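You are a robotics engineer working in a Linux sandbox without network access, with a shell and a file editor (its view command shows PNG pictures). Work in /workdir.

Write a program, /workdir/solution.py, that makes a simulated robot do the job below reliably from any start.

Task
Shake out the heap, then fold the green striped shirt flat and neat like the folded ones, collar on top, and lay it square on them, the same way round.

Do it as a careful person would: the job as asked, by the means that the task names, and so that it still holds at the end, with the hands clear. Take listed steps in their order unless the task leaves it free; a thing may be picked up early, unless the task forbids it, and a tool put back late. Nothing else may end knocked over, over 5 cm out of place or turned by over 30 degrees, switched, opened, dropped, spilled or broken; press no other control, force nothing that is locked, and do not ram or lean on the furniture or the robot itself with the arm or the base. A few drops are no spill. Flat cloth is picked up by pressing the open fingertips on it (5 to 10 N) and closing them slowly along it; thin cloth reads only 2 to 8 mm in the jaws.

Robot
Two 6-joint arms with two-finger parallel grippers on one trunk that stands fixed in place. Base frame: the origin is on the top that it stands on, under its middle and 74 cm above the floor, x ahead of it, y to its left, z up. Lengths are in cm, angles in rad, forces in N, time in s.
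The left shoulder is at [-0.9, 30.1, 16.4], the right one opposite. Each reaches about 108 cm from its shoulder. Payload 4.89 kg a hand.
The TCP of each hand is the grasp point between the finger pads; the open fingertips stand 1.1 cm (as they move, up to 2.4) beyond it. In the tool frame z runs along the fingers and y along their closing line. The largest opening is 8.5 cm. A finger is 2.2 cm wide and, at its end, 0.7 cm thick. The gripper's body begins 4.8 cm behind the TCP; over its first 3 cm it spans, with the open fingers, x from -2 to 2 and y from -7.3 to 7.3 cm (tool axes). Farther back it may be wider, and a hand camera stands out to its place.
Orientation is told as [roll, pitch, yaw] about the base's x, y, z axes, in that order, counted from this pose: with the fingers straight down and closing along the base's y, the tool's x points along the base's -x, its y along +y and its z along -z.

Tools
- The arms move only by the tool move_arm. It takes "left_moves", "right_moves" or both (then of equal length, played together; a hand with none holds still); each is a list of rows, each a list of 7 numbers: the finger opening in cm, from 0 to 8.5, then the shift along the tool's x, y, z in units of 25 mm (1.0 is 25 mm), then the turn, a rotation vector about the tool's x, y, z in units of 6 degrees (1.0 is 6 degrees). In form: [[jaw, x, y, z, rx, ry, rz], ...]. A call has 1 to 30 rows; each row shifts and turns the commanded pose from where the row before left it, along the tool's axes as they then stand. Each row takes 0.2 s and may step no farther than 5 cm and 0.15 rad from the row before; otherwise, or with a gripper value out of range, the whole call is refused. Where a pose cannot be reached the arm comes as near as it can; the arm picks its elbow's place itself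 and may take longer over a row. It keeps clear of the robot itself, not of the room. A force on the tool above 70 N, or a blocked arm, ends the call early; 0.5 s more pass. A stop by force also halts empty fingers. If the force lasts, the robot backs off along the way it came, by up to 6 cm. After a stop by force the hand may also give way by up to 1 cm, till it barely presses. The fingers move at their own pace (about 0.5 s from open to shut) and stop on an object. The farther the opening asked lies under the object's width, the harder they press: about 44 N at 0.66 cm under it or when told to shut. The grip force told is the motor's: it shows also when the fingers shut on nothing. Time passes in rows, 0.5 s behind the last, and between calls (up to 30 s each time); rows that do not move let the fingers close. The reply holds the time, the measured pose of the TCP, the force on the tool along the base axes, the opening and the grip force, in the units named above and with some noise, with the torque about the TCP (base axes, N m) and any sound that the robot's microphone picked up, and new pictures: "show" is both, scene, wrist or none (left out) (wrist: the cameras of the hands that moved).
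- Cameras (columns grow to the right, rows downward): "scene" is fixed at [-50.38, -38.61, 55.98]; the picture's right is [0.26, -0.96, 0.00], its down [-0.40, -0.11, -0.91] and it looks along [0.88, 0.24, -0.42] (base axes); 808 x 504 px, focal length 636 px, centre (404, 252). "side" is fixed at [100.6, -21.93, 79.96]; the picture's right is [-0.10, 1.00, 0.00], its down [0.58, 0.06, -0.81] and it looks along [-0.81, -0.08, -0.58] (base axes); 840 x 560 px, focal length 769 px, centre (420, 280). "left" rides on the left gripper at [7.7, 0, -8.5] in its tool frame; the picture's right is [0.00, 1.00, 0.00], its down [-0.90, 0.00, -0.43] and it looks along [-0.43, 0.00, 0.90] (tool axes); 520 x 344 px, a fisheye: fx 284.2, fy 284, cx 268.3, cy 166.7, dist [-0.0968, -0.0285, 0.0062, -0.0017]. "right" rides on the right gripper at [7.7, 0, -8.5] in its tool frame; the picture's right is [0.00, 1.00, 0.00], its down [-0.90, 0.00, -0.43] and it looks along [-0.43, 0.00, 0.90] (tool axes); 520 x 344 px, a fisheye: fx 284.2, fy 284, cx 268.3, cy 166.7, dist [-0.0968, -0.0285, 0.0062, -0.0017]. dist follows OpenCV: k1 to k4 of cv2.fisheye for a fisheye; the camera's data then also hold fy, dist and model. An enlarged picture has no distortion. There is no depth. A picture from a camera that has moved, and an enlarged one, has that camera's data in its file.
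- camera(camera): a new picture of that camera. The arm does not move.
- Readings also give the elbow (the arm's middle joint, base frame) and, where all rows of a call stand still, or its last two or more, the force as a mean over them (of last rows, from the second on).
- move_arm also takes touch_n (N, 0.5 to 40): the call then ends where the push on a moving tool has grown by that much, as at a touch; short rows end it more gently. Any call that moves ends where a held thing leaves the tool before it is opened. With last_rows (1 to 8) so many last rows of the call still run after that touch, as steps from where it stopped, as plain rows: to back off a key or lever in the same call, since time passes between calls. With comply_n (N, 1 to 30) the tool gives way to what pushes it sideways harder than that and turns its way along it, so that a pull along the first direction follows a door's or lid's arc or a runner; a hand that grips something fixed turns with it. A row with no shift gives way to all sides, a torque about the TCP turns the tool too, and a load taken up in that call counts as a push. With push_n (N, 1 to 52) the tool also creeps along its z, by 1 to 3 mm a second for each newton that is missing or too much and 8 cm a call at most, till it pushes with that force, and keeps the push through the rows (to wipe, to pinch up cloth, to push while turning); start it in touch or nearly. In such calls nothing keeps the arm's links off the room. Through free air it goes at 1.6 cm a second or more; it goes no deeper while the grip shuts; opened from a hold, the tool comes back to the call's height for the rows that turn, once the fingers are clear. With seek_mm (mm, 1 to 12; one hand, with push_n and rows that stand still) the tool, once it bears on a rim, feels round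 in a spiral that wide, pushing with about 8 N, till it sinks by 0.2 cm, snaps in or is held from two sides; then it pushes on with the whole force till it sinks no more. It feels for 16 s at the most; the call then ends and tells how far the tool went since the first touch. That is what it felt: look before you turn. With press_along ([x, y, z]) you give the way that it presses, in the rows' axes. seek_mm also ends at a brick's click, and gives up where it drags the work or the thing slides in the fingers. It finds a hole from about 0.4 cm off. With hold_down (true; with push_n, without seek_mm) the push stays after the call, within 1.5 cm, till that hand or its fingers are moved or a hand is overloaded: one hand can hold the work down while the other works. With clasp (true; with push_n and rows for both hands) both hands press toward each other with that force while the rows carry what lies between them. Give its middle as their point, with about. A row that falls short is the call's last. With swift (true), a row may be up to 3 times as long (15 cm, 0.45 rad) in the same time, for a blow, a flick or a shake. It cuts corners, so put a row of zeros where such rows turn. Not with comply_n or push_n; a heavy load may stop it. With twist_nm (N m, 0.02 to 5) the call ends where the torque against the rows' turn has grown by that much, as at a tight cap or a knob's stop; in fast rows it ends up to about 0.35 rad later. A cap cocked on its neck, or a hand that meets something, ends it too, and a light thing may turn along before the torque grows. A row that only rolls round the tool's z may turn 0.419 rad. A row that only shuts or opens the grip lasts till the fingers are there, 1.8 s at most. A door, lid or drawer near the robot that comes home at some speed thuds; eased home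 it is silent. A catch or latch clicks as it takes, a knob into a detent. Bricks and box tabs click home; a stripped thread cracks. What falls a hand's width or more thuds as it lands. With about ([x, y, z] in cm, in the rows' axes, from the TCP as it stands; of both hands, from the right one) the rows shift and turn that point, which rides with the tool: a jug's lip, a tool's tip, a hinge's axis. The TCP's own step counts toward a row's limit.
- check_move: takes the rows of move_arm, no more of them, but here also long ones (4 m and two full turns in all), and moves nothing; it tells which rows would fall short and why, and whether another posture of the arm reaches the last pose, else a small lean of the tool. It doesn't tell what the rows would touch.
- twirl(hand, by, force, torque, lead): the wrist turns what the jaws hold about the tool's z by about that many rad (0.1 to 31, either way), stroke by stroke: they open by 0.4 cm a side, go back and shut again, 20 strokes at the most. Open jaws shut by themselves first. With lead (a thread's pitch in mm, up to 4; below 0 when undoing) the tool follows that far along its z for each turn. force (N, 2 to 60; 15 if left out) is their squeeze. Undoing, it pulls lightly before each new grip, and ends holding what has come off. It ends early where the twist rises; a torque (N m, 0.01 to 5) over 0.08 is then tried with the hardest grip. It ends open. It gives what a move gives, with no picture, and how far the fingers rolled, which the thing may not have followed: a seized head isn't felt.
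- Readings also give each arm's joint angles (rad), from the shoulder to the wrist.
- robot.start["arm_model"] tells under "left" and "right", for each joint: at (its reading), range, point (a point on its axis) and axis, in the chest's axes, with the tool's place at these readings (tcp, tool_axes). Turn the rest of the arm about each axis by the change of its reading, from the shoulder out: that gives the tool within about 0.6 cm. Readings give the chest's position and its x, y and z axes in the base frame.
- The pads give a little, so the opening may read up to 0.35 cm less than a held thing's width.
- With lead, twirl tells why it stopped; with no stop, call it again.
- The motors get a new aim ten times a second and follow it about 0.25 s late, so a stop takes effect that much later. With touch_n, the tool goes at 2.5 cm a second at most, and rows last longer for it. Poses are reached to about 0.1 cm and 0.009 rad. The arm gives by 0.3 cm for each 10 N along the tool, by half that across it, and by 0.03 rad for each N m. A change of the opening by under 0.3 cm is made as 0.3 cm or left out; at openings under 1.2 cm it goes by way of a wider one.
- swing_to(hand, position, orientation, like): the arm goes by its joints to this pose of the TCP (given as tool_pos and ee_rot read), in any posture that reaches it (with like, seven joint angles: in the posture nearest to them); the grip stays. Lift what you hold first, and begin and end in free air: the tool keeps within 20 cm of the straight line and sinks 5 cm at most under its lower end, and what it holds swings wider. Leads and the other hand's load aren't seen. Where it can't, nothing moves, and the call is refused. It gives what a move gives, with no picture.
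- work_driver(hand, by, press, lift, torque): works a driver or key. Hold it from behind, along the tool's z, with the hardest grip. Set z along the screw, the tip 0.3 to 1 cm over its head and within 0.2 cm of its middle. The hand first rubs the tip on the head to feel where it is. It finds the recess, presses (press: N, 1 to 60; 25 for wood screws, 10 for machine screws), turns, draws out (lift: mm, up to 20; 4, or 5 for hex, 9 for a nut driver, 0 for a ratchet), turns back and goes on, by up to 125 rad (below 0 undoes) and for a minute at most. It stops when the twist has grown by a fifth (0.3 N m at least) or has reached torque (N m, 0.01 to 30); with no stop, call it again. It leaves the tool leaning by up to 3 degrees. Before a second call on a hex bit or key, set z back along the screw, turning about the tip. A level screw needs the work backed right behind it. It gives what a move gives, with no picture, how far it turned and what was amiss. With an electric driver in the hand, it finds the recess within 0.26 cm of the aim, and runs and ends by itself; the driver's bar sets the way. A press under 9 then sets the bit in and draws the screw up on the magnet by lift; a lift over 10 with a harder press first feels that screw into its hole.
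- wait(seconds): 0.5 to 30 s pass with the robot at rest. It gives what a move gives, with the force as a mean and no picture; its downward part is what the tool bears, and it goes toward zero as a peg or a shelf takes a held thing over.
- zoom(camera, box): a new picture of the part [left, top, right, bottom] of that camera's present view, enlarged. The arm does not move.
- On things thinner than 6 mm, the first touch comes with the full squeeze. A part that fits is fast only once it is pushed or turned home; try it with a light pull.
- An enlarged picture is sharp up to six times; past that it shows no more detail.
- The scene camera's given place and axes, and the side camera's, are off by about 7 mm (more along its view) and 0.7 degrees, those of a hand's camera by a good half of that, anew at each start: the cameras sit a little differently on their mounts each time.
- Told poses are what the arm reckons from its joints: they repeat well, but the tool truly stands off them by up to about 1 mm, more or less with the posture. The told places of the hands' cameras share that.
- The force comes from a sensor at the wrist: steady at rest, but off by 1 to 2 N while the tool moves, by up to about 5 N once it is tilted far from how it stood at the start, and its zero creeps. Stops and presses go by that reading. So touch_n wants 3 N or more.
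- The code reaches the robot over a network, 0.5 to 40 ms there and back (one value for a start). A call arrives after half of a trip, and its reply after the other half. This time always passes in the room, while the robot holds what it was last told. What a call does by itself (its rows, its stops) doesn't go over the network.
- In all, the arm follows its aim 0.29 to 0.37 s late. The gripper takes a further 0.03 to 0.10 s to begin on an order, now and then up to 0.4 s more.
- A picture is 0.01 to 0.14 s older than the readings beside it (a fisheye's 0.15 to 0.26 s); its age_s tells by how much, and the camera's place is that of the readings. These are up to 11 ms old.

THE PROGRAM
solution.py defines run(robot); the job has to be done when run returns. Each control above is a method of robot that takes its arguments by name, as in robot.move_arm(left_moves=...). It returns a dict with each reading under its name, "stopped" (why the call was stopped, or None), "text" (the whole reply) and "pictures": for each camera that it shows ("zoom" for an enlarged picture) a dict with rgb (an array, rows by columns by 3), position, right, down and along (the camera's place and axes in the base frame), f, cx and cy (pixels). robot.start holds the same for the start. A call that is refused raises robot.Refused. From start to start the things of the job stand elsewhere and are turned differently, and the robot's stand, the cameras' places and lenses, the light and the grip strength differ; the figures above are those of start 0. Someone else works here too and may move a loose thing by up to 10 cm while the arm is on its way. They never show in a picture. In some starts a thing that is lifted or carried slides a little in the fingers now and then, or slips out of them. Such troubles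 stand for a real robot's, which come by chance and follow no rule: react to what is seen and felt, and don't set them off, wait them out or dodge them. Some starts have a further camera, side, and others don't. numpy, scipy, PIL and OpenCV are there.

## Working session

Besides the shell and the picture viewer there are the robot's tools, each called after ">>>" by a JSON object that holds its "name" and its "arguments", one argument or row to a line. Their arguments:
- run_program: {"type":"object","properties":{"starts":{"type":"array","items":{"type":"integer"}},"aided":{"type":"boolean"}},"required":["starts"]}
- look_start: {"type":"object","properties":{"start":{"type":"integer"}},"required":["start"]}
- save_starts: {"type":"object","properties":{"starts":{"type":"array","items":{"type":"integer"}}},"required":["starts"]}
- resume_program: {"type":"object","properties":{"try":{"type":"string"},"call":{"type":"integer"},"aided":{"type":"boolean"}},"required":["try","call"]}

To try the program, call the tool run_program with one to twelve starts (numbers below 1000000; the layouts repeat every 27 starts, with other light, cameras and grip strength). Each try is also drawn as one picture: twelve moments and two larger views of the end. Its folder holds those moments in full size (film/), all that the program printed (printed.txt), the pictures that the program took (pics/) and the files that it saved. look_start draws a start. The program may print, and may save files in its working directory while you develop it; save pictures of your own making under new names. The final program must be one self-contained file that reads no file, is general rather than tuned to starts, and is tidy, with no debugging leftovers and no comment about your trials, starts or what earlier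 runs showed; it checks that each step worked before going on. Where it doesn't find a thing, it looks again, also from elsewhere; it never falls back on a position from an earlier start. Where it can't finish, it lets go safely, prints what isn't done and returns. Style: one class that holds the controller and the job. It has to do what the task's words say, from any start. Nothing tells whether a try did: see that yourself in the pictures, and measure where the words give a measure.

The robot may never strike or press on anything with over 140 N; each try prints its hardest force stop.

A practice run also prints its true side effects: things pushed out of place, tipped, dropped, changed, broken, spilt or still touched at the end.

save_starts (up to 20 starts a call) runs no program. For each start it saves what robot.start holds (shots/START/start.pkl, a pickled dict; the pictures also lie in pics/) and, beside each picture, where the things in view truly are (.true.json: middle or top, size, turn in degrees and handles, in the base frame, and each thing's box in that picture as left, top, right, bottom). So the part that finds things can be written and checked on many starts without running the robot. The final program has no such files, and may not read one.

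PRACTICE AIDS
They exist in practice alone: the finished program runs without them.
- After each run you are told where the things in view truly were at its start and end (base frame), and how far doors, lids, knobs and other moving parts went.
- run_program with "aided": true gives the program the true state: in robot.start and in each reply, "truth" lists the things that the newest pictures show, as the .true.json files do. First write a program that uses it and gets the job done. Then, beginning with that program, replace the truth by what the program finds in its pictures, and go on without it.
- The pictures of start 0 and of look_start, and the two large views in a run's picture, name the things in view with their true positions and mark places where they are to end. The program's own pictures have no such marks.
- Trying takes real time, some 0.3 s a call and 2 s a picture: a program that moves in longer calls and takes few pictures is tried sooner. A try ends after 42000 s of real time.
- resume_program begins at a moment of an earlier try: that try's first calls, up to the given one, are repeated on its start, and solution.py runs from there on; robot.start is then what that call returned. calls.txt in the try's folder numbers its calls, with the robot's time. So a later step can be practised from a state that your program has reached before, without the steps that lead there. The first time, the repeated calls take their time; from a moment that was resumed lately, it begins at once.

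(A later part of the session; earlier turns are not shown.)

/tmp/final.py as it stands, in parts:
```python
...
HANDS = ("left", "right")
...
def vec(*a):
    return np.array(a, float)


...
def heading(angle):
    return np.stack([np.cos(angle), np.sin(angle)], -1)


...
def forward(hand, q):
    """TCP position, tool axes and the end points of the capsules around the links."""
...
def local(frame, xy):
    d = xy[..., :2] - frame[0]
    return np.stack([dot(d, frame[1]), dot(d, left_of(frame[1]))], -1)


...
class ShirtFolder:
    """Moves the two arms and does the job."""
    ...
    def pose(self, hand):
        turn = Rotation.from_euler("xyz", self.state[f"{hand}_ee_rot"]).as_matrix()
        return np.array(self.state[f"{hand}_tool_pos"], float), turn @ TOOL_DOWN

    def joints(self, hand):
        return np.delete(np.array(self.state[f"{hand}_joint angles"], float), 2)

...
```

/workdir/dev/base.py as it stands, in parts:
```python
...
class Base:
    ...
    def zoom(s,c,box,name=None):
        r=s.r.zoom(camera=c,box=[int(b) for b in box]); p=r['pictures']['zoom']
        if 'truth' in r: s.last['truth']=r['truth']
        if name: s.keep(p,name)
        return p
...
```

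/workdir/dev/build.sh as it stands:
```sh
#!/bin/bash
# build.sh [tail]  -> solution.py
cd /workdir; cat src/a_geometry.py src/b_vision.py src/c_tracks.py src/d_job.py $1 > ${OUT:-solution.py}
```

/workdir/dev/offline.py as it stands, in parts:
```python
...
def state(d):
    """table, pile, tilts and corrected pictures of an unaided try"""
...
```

View /tmp/f.jpg

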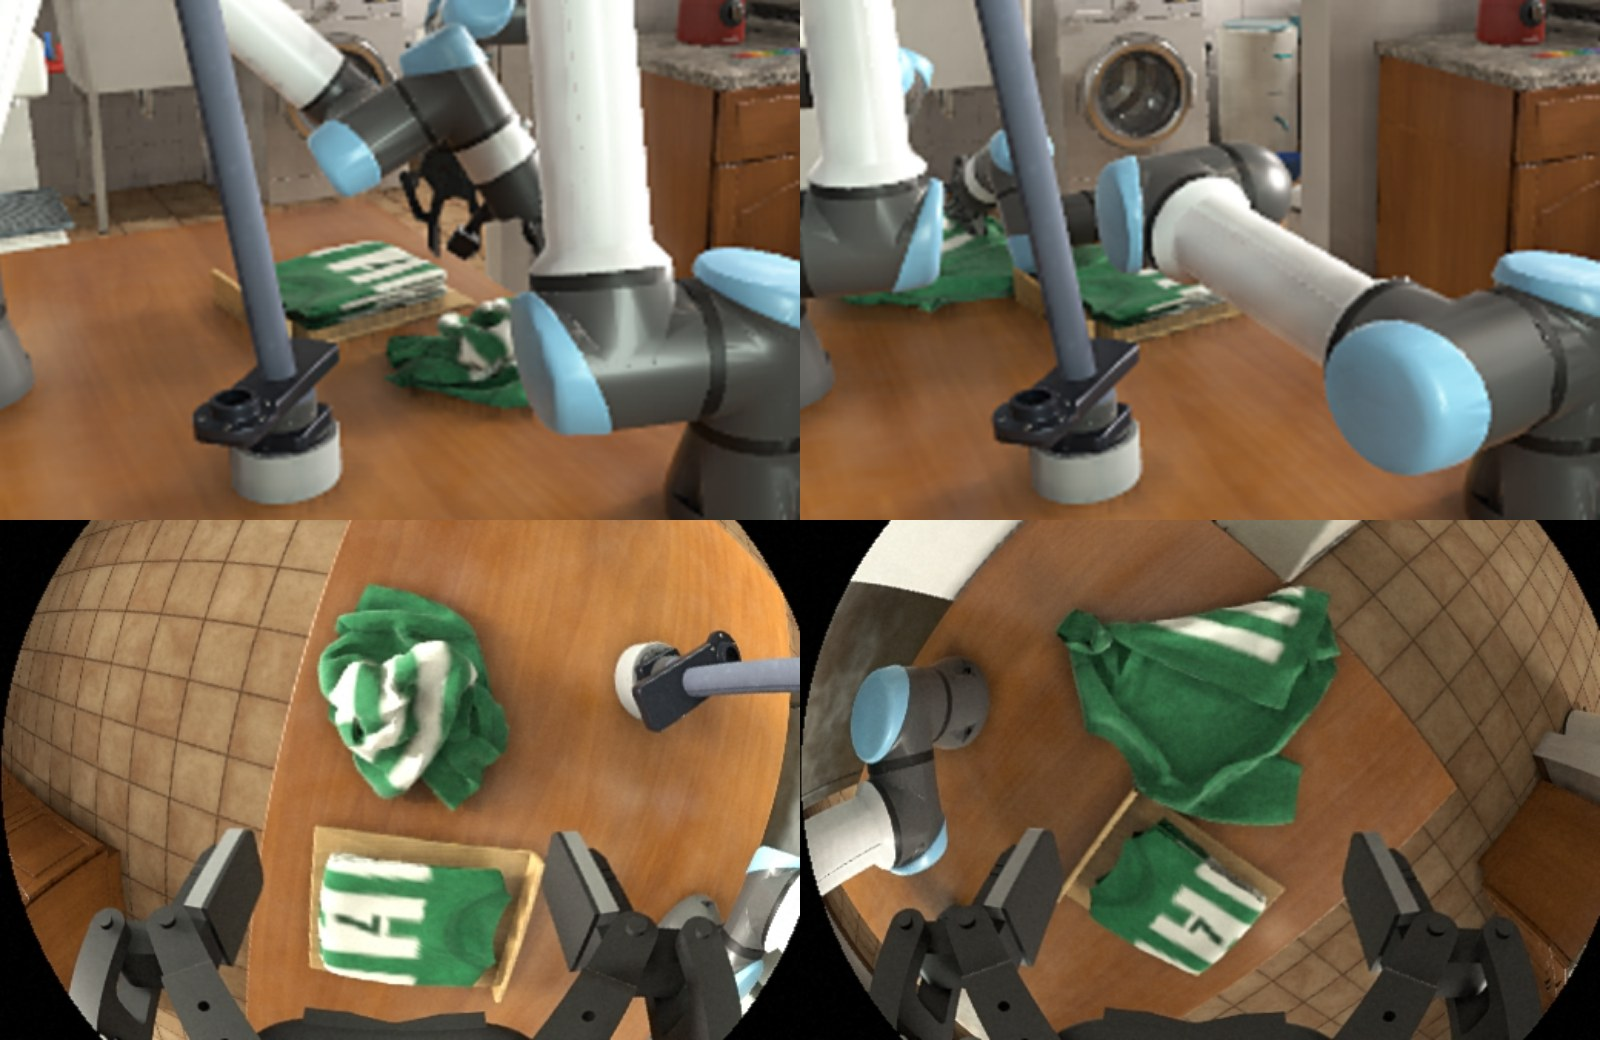

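```bash
cd /workdir; cat > /tmp/tail.py <<'E'


def run(robot):
    s = ShirtFolder(robot); print(s.state['stopped']); print(s.state['text'][:200])
    pile = vec(40.4, 11.9), heading(np.radians(144.))
    for h in HANDS:
        print(h, s.pose(h)[0], s.pose(h)[1][:, 2].round(2), s.state[h + '_width'], s.state[h + '_contact_force'], s.joints(h))
    L = forward('right', s.joints('right'))[2]; print(np.c_[local(pile, L[4:, 0]), L[4:, 0, 2], local(pile, L[4:, 1]), L[4:, 1, 2]].round(1))
    c = robot.start['pictures'] and None
    r = robot.zoom(camera='scene', box=[150, 130, 450, 330])
E
bash dev/build.sh /tmp/tail.py
```

```text
(no output)
```

>>> {"name": "resume_program", "arguments": {
  "try": "038_start216",
  "call": 27
}}

```text
start 216: the program ran to its end; ended at 81 s after 1 calls; force stops 0; side effects: fs pile is still touched; fs shirt is still touched; picture: runs/039_start216/film.png
truly, at the start (base frame, cm): green striped shirt middle [12.6, -16.9, 3.2], its own corners (two of the hem, then the upper outer ends) [[19.1, -21.4, 0.1], [12.9, -17.6, 0.1], [14.7, -6.0, 0.1], [12.3, -26.4, 0.1]], the middle of its top edge [7.3, -10.0, 0.5], 20% lying open; folded striped shirt middle [40.4, 11.9, 3.9], turned 54.0 degrees; folded striped shirt middle [41.2, 12.1, 1.8], turned 51.0 degrees; shirt board middle [40.6, 12.4, 2.3], turned 53.0 degrees
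truly, at the end (base frame, cm): green striped shirt middle [46.6, 43.1, 1.1], its own corners (two of the hem, then the upper outer ends) [[56.3, 39.6, 0.8], [64.3, 48.1, 0.3], [56.6, 24.1, 0.1], [28.0, 51.4, 1.7]], the middle of its top edge [35.0, 33.2, 0.4], 56% lying open; shirt board middle [40.8, 12.3, 2.3], turned 53.0 degrees; folded striped shirt middle [41.9, 11.7, 1.6], turned 51.0 degrees; folded striped shirt middle [41.4, 11.4, 2.8], turned 54.0 degrees
stopped in row 17 (right hand): the arm was blocked; the commanded pose is now the measured one
time_s: 81.0
left_tool_pos: [29.77, 52.17, 5.2]
left_ee_rot: [-0.541, -0.23, -2.224]
left_contact_force: [-1.9, 0.1, -1.0]
left_wrist_torque: [0.02, -0.19, -0.11]
left_width: 0.2
left_grasp_force: 7.2
left [29.77 52.17  5.2 ] [-0.53  0.16 -0.83] 0.2 [-1.9, 0.1, -1.0] [-0.541 -0.01   2.431  2.002  1.991 -2.738]
right [58.31 50.91  4.76] [ 0.49  0.72 -0.49] 0.36 [1.1, 0.4, 1.2] [0.92  1.485 0.4   2.941 1.52  1.637]
[[ -4.1  21.5  20.   -4.9 -15.8   7.9]
 [ -6.4 -15.8   7.9   7.8 -16.1   7.9]
 [  7.8 -15.3   6.6   7.6 -21.   16.6]
 [  7.6 -19.7  17.4   8.1 -32.5  10.1]
 [ 15.1 -34.3   9.7   3.1 -33.3   9.2]
 [  8.6 -34.1   3.4   7.8 -39.1  12.2]
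 [  8.2 -37.7   7.2   8.4 -42.9   4.2]]
```

>>> {"name": "resume_program", "arguments": {
  "try": "038_start216",
  "call": 29
}}

```text
start 216: the program ran to its end; ended at 83 s after 1 calls; force stops 0; side effects: fs pile is still touched; fs shirt is still touched; picture: runs/040_start216/film.png
truly, at the start (base frame, cm): green striped shirt middle [12.6, -16.9, 3.2], its own corners (two of the hem, then the upper outer ends) [[19.1, -21.4, 0.1], [12.9, -17.6, 0.1], [14.7, -6.0, 0.1], [12.3, -26.4, 0.1]], the middle of its top edge [7.3, -10.0, 0.5], 20% lying open; folded striped shirt middle [40.4, 11.9, 3.9], turned 54.0 degrees; folded striped shirt middle [41.2, 12.1, 1.8], turned 51.0 degrees; shirt board middle [40.6, 12.4, 2.3], turned 53.0 degrees
truly, at the end (base frame, cm): green striped shirt middle [46.6, 43.0, 0.9], its own corners (two of the hem, then the upper outer ends) [[56.3, 39.4, 0.7], [64.1, 47.4, 0.6], [56.6, 24.1, 0.1], [27.6, 50.6, 0.8]], the middle of its top edge [35.0, 33.0, 0.3], 58% lying open; shirt board middle [40.8, 12.3, 2.3], turned 53.0 degrees; folded striped shirt middle [41.9, 11.7, 1.6], turned 51.0 degrees; folded striped shirt middle [41.4, 11.5, 2.8], turned 54.0 degrees
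None
time_s: 83.1
left_tool_pos: [29.73, 52.11, 5.21]
left_ee_rot: [-0.543, -0.232, -2.222]
left_contact_force: [-1.4, 0.5, -0.9]
left_mean force: [-1.5, 0.22, -0.65]
left_wrist_torque: [-0.02, -0.13, -0.0
left [29.73 52.11  5.21] [-0.53  0.16 -0.83] 4.0 [-1.4, 0.5, -0.9] [-0.541 -0.01   2.429  1.998  1.99  -2.737]
right [58.2  50.92  4.67] [ 0.49  0.72 -0.49] 4.04 [0.8, 0.5, 0.7] [0.922 1.485 0.4   2.937 1.52  1.637]
[[ -4.   21.5  20.   -4.8 -15.8   7.9]
 [ -6.3 -15.8   7.9   7.9 -16.1   7.9]
 [  7.9 -15.3   6.6   7.8 -21.   16.6]
 [  7.8 -19.7  17.3   8.2 -32.5  10.1]
 [ 15.3 -34.3   9.7   3.3 -33.3   9.2]
 [  8.8 -34.    3.3   8.  -39.1  12.1]
 [  8.4 -37.7   7.1   8.6 -42.9   4.1]]
```

```bash
cd /workdir; bash dev/build.sh; python - <<'E'
import cv2,glob,numpy as np
cv2.imwrite('/tmp/f.jpg',np.hstack([cv2.imread(sorted(glob.glob(f'runs/{r}_start216/pics/*zoom.png'))[-1]) for r in ('039','040')]),[1,88])
E
```

```text
(no output)
```

View /tmp/f.jpg

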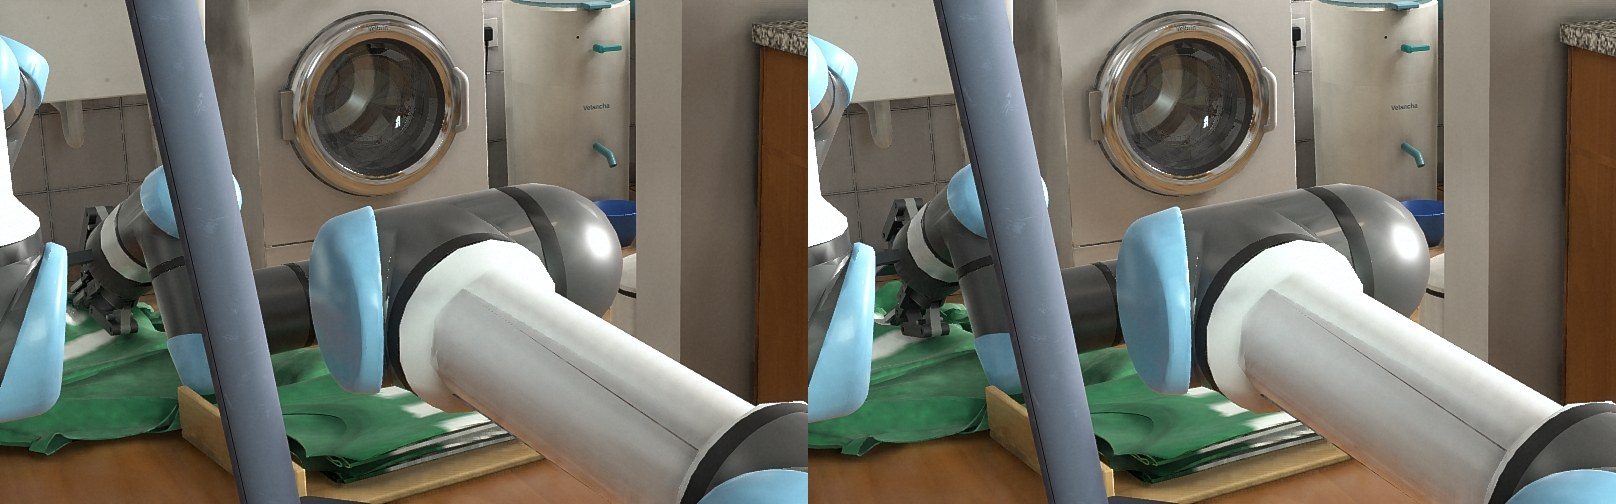

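```bash
cd /workdir; wc -l solution.py src/*.py; cat dev/ed.py; cat dev/build.sh; cat src/a_geometry.py
```

```text
  1241 solution.py
   183 src/a_geometry.py
   237 src/b_vision.py
   121 src/c_tracks.py
   700 src/d_job.py
  2482 total
def sub(path, old, new, count=1):
    s=open(path).read(); assert s.count(old)>=1,(path,old[:60]); open(path,'w').write(s.replace(old,new,count))
def between(path, a, b, new):
    s=open(path).read(); i=s.index(a); j=s.index(b,i) if b else len(s); open(path,'w').write(s[:i]+new+s[j:])
A,B,C,D=(f'/workdir/src/{n}.py' for n in ('a_geometry','b_vision','c_tracks','d_job')); T='/workdir/dev/log_tail.py'
#!/bin/bash
# build.sh [tail]  -> solution.py
cd /workdir; cat src/a_geometry.py src/b_vision.py src/c_tracks.py src/d_job.py $1 > ${OUT:-solution.py}
"""Shake out a striped shirt, fold it and lay it on the pile of folded ones.

Both hands lift the shirt by two tips of the heap, shake it and lay it down. They take it again by the hem and spread it
face up, then across its middle and lay it down doubled. Last they pinch it along one side, drape it on the pile so that
both sides end up underneath, and pat it flat. A look from above after every step decides what comes next.
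Lengths are in cm, angles in rad.
"""
import contextlib
import itertools
from types import SimpleNamespace

import cv2
import numpy as np
from scipy import ndimage, optimize
from scipy.spatial.transform import Rotation

# The robot. The left arm is the mirror image of the right one.
HANDS = ("left", "right")
UP = np.array([0.0, 0.0, 1.0])
TOOL_DOWN = np.diag([-1.0, 1.0, -1.0])
MIRROR = {"left": np.array([1.0, -1.0, 1.0]), "right": np.ones(3)}
BASE = np.array([6.0, -42.0, 16.39])
UPPER_ARM, FOREARM, WRIST_SIDE, WRIST_LINK, TOOL_LENGTH, ARM_SIDE = 42.5, 39.2, 12.7, 10.0, 24.2, 13.4
JOINT_LOW = np.array([-2.9, -1.6, 0.33, -1.08, 0.3, -2.97])
JOINT_HIGH = np.array([2.9, 1.9, 2.8, 4.7, 2.84, 2.97])
CAMERA, SURVEY, MIDDLE = np.array([7.7, 0.0, -8.5]), np.array([40.0, -22.0, 52.0]), np.array([30.0, 0.0])
# Capsules: base, shoulder, upper arm, elbow, forearm, three wrist links, camera, knuckles, fingers.
RADII = np.array([9.5, 9.0, 8.0, 8.0, 5.0, 4.7, 4.7, 4.5, 2.7, 2.3, 1.9])
MARGINS = np.array([0.5, 0.5, 0.5, 0.5, 1.2, 1.2, 0.5, 0, 0, 0, 2.5])
POST = np.array([[[0, 0, 0], [0, 0, 4]], [[-9, 0, 10], [8, 0, 10]], [[0, 0, 10], [-16, 0, 80]]], float)
POST_RADII = np.array([5.0, 3.0, 3.0])


def vec(*a):
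    return np.array(a, float)


def dot(a, b):
    return (a * b).sum(-1)


def unit(a):
    return a / (np.linalg.norm(a, axis=-1, keepdims=True) + 1e-9)


def heading(angle):
    return np.stack([np.cos(angle), np.sin(angle)], -1)


def bearing(d):
    return np.arctan2(d[..., 1], d[..., 0])


def wrap(angle):
    return (angle + np.pi) % (2 * np.pi) - np.pi


def at(xy, z):
    xy = np.asarray(xy, float)[..., :2]
    return np.concatenate([xy, np.broadcast_to(np.asarray(z, float)[..., None], xy.shape[:-1] + (1,))], -1)


def turned(v, axis, angle):
    c, s = np.cos(angle)[..., None], np.sin(angle)[..., None]
    return v * c + np.cross(axis, v) * s + axis * dot(axis, v)[..., None] * (1 - c)


def tip_reach(jaw):
    """How far the fingertips stand beyond the TCP at this opening."""
    return 2.4 - 5.7 * (1 - np.sqrt(1 - ((np.asarray(jaw) / 2 - 0.52) / 5.7) ** 2))


def tool_axes(azimuth, lean=0.0, roll=0.0, flip=1.0):
    """Fingers down and closing along the azimuth; lean tilts about the closing line, roll moves the wrist along it."""
    azimuth, lean, roll, flip = np.broadcast_arrays(*(np.asarray(a, float) for a in (azimuth, lean, roll, flip)))
    y = at(heading(azimuth), 0.0)
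    ridge = np.cross(UP, y)
    z = turned(turned(-UP + 0 * y, y, lean), ridge, roll)
    y = turned(y, ridge, roll) * flip[..., None]
    return np.stack([np.cross(y, z), y, z], -1)


def inverse(hand, p, R):
    """Joint angles (elbow up) for TCP poses, and how far each pose is inside the arm's range."""
    m = MIRROR[hand]
    p, tx, tz = np.broadcast_arrays(p * m, R[..., 0] * m, R[..., 2] * m)
    w3 = p - TOOL_LENGTH * tz - BASE
    r = np.hypot(w3[..., 0], w3[..., 1])
    q1 = wrap(bearing(w3) - np.arcsin(np.clip(ARM_SIDE / r, -1, 1)))
    f = at(heading(q1), 0.0)
    side = np.cross(UP, f)
    pitch = np.arctan2(-dot(tz, f), -tz[..., 2])
    e = np.cos(pitch)[..., None] * f - np.sin(pitch)[..., None] * UP
    w1 = w3 - WRIST_LINK * e
    a, b = dot(w1, f), w1[..., 2]
    c3 = (a * a + b * b - UPPER_ARM ** 2 - FOREARM ** 2) / (2 * UPPER_ARM * FOREARM)
    q3 = np.arccos(np.clip(c3, -1, 1))
    q2 = np.arctan2(a, b) - np.arctan2(FOREARM * np.sin(q3), UPPER_ARM + FOREARM * np.cos(q3))
    q5 = np.arccos(np.clip(dot(tz, side), -1, 1))
    q6 = np.arctan2(dot(tx, np.cross(e, tz)), -dot(tx, e))
    q = np.stack([q1, q2, q3, q2 + q3 - pitch, q5, q6], -1)
    room = np.minimum(30 * np.minimum(q - JOINT_LOW, JOINT_HIGH - q).min(-1), r - ARM_SIDE - 2.5)
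    return q, room


def forward(hand, q):
    """TCP position, tool axes and the end points of the capsules around the links."""
    q2, q3, q4, q5, q6 = (q[..., i:i + 1] for i in range(1, 6))
    f = at(heading(q[..., 0]), 0.0)
    side = np.cross(UP, f)
    b = BASE + 0 * f
    elbow = b + UPPER_ARM * (np.sin(q2) * f + np.cos(q2) * UP)
    w1 = elbow + FOREARM * (np.sin(q2 + q3) * f + np.cos(q2 + q3) * UP) + (ARM_SIDE - WRIST_SIDE) * side
    pitch = q2 + q3 - q4
    e = np.cos(pitch) * f - np.sin(pitch) * UP
    w2 = w1 + WRIST_SIDE * side
    w3 = w2 + WRIST_LINK * e
    tz = -(np.sin(pitch) * f + np.cos(pitch) * UP) * np.sin(q5) + side * np.cos(q5)
    tx = -e * np.cos(q6) + np.cross(e, tz) * np.sin(q6)
    ty = np.cross(tz, tx)
    p = w3 + TOOL_LENGTH * tz
    ends = [(b - 14 * UP, b + UP), (b, b + 14.5 * side), (b + 13.8 * side, elbow + 13.8 * side),
            (elbow + 14.5 * side, elbow + side), (elbow + 0.7 * side, w1), (w1 - 1.5 * side, w2),
            (w2 - 1.5 * e, w3), (w3 - 1.5 * tz, p - 11 * tz), (p - 9 * tz + 7 * tx, p - 10 * tz - 5 * tx),
            (p - 6.3 * tz - 5.1 * ty, p - 6.3 * tz + 5.1 * ty), (p - 5 * tz, p + tz)]
    m = MIRROR[hand]
    tx, tz = tx * m, tz * m
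    return p * m, np.stack([tx, np.cross(tz, tx), tz], -1), np.stack([np.stack(c, -2) for c in ends], -3) * m


def capsule_gap(a, ra, b, rb):
    """Smallest gap between two sets of capsules (..., n, 2, 3)."""
    a, b = a[..., :, None, :, :].astype(np.float32), b[..., None, :, :, :].astype(np.float32)
    mul = lambda x, y: np.einsum("...i,...i->...", x, y)
    u, v, w = a[..., 1, :] - a[..., 0, :], b[..., 1, :] - b[..., 0, :], a[..., 0, :] - b[..., 0, :]
    uu, uv, vv, uw, vw = mul(u, u), mul(u, v), mul(v, v), mul(u, w), mul(v, w)
    s = np.clip((uv * vw - vv * uw) / (uu * vv - uv * uv + 1e-2), 0, 1)
    t = np.clip((uv * s + vw) / (vv + 1e-6), 0, 1)
    s = np.clip((uv * t - uw) / (uu + 1e-6), 0, 1)
    d = w + s[..., None] * u - t[..., None] * v
    return (np.sqrt(mul(d, d)) - ra[:, None] - rb).min((-1, -2))


def self_gap(links):
    """Gap of one arm to its own shoulder and to the post."""
    return np.minimum(capsule_gap(links[..., 6:, :, :], (RADII + MARGINS)[6:], links[..., :3, :, :], RADII[:3]),
                      capsule_gap(links[..., 3:, :, :], RADII[3:], POST, POST_RADII))


def mutual_gap(a, b):
    return capsule_gap(a, RADII + MARGINS, b, RADII + MARGINS)


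def left_of(d):
    return np.stack([-d[..., 1], d[..., 0]], -1)


def place(frame, uv):
    """Points given along and across a frame (origin, axis), in the base frame."""
    uv = np.asarray(uv, float)
    return frame[0] + uv[..., :1] * frame[1] + uv[..., 1:] * left_of(frame[1])


def local(frame, xy):
    d = xy[..., :2] - frame[0]
    return np.stack([dot(d, frame[1]), dot(d, left_of(frame[1]))], -1)


def mirrored(*uv):
    return np.array([(u, side * v) for u, v in uv for side in (1, -1)], float)


def outside(frame, half, xy):
    """How far points lie outside a rectangle; below zero inside it."""
    return (np.abs(local(frame, xy)) - half).max(-1)


def excess(x):
    return np.clip(x, 0, None)


def ring(centre, radius):
    return centre + radius * heading(np.arange(6) * np.pi / 3)
```

```bash
cd /workdir; cat src/c_tracks.py
```

```text
# The ways to handle the shirt.
#   jaw, push: the opening and the force of the pinch      thin: the least that the shut jaws should hold
#   closing: the jaws' direction against the line between the hands      swivels: other directions that will do
#   length: what hangs below the hands      speed: cm a row      outline: where the shirt lies afterwards
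#   path: how far short of their ends and how high the hands are as they lay it down
#   gather: the share by which the hands come together at the end      stiff: the cost of twisting the held cloth
#   tilt: how far the wrists lean ahead at the end      firm: how much that matters
def handling(**values):
    usual = dict(push=6, thin=0, closing=np.pi / 2, swivels=np.radians([0, 45, -45, 90]), length=0, gather=0, tilt=0,
                 firm=1.5, stiff=1)
    return SimpleNamespace(**{**usual, **values})


DRAG = handling(jaw=6.5, speed=2.5, outline=mirrored((-12, 12), (12, 12)))
SHAKE = handling(jaw=3.5, length=29, speed=4.6, gather=0.22, tilt=0.26, firm=0.3, stiff=0,
                 path=[(35, 45), (35, 35), (24, 27), (9, 11), (2, 4.5), (0, 2.5)],
                 span=39, inset=2.0, laid=(27, 33), outline=mirrored((12, 21), (-15, 17)))
SPREAD = handling(jaw=3.0, closing=0.0, swivels=np.radians([0, 30, -30]), length=41, speed=4.3, tilt=0.2, stiff=0,
                  path=[(46, 50), (46, 42), (16.5, 12.5), (1.5, 3), (0, 1.5)],
                  side=13.2, inset=1.0, outline=mirrored((-22, 17), (12, 25), (22, 10)))
HALVE = handling(jaw=3.5, swivels=np.radians([0, 20, -20]), length=21, speed=3.6, tilt=0.4,
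                 path=[(31, 27), (31, 22.5), (20, 17), (9, 10.3), (4.3, 6), (1.5, 3), (0, 1.5)],
                 side=12.0, inset=1.3, outline=mirrored((-12, 17), (3, 23), (12, 10)))
DRAPE = handling(jaw=5.5, push=8, thin=0.64, swivels=np.radians([0, 20, -20]), length=27, speed=0.7, tilt=0.4,
                 path=[(4.5, 33), (4.5, 29), (10, 23.5), (17, 17), (9, 9.5), (1.5, 3), (0, 1.5)],
                 grips=vec((-8.2, 9.2), (6.4, 9.2)), ends=vec((-8, 7), (7.2, 7)), outline=mirrored((-12, 10), (12, 10)))
PAT = handling(jaw=0.5, firm=0, stiff=0, corners=vec((-8.5, 7), (6, 7), (6, -7), (-8.5, -7)))

# The tilts (lean, roll) that a hand may take along a track, and the cost of what cannot be done.
TILTS = np.radians([(a, b) for a in range(-60, 61, 15) for b in range(-60, 61, 15) if np.hypot(a, b) < 62])
CAN_PINCH = (TILTS[:, 1] == 0) & (np.abs(TILTS[:, 0]) < 0.6)
PINCH_COST = 16 * TILTS[:, 0] ** 4
TILT_CHANGE = ((TILTS[:, None] - TILTS) ** 2).sum(-1)
AWKWARD, BARRED = 3.5, 1e3
ELBOW_ROOM, ELBOW_SWING, OVERHANG = 17.0, 25.0, 10.0
MAST = vec(-5, 0)
ROUNDS = 30


def crowding(gap):
    return 0.05 * np.clip(3 - gap, 0, 3) ** 2 + (gap < 0) * (BARRED - 30 * gap)


def hand_track(style, grips, floor, keys, turns, onward, hang=0):
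    """Fingertip points of the hands: above the grips, on them, through the keys and away."""
    points, angles, hang_key = [at(grips, floor + 10), at(grips, floor)], [0.0, 0.0], 1
    ahead = np.sin(style.tilt) * onward
    for i, (key, turn) in enumerate(zip([*keys, keys[-1] + 8 * UP], [*turns, turns[-1]])):
        n = int(np.linalg.norm(key - points[-1], axis=-1).max() / 14) + 2
        points += list(np.linspace(points[-1], key, n)[1:])
        angles += list(np.linspace(angles[-1], turn, n)[1:])
        if i == hang:
            hang_key = len(points) - 1
    points = np.array(points)
    wrist, weight = np.zeros((len(points), 2)), np.full(len(points), 0.25)
    wrist[-4:], weight[1], weight[-2] = ahead, 2.5, style.firm
    azimuth = bearing(grips[-1] - grips[0]) + style.closing + np.array(angles)
    return SimpleNamespace(style=style, points=points, azimuth=azimuth, wrist=wrist, weight=weight, hang=hang_key)


def pinch_track(style, grips, floor=0.3):
    return hand_track(style, grips, floor, [at(grips, floor + 6)], [0.0], np.zeros(2))


def lay_track(style, grips, floor, ends, onward, base=0.0, slack=0.0, bulge=0.0):
    """Lift the cloth, take it round the mast and lay it out behind the hands as they sink onward to the ends."""
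    back, top = style.path[0][0], base + style.path[0][1]
    start = ends - back * onward
    here, there = grips.mean(0) - MAST, start.mean(0) - MAST
    turn = wrap(bearing(ends[-1] - ends[0]) - bearing(grips[-1] - grips[0]))
    first = bearing(grips[-1] - grips[0])
    if abs(turn) > 2.4 and np.sin(first + turn / 2) * (np.sin(first) + np.sin(first + turn)) < 0:
        turn -= 2 * np.pi * np.sign(turn)
    f = np.linspace(0, 1, int(max(np.linalg.norm(there - here) / 12, abs(turn) / 0.45)) + 2)[:, None]
    radius = (1 - f) * np.linalg.norm(here) + f * np.linalg.norm(there) + bulge * np.sin(np.pi * f)
    middle = MAST + radius * heading((1 - f) * bearing(here) + f * bearing(there))[:, 0]
    span = (1 - f) * np.linalg.norm(grips[-1] - grips[0]) + f * (np.linalg.norm(ends[-1] - ends[0]) - slack)
    half = span / 2 * heading(first + f * turn)[:, 0]
    keys = [at(grips, floor + 5), *at(np.stack([middle - half, middle + half], 1), top)]
    turns, hang = [0.0, *(f[:, 0] * turn)], len(keys) - 1
    sinking = style.path[0 if slack else 1:]
    inward = style.gather * (ends.mean(0) - ends)
    keys += [at(ends - b * onward + np.interp(z, (2.5, 14), (1, 0)) * inward, base + z) for b, z in sinking]
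    return hand_track(style, grips, floor, keys, turns + [turn] * len(sinking), onward, hang)


def effort(*pairs):
    """A rough cost of reaching pairs of points in turn, each hand keeping to its own end of the pairs."""
    costs = []
    for order in (1, -1):
        cost = 0
        for pair in pairs:
            pair = pair[..., ::order, :]
            r = np.linalg.norm(pair - [(BASE * MIRROR[hand])[:2] for hand in HANDS], axis=-1)
            cost = cost + (excess(27 - r) ** 2 / 64 + excess(r - 76) ** 2 / 80 + excess(8 - pair[..., 0]) / 12).sum(-1)
            cost = cost + 4 * excess(0.3 - unit(pair[..., 0, :] - pair[..., 1, :])[..., 1]) ** 2
        costs.append(cost)
    return np.minimum(*costs)


def cheapest(choices, other=None):
    """The cheapest run of tilts through a hand's choices, clear of the other arm's links if they are given."""
    cost = choices.cost
    if other is not None:
        cost, open_ = cost.copy(), np.nonzero(cost < BARRED)
        cost[open_] += 0.5 * crowding(mutual_gap(choices.links[open_], other[open_[1]]))
    total, came_from = cost[:, 0], []
    for n in range(1, cost.shape[1]):
        onward = total[:, None] + choices.step[:, n - 1]
        came_from.append(onward.argmin(-1))
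        total = onward.min(-1) + cost[:, n]
    layer, last = np.unravel_index(total.argmin(), total.shape)
    tilts = [last]
    for before in came_from[::-1]:
        tilts.insert(0, before[layer, tilts[0]])
    n = np.arange(len(tilts))
    own = choices.cost[layer, n, tilts].sum() + choices.step[layer, n[:-1], tilts[1:], tilts[:-1]].sum()
    return SimpleNamespace(cost=own, total=total.min(), layer=choices.layers[layer],
                           **{name: getattr(choices, name)[layer, n, tilts] for name in ("p", "R", "q", "links")})
```

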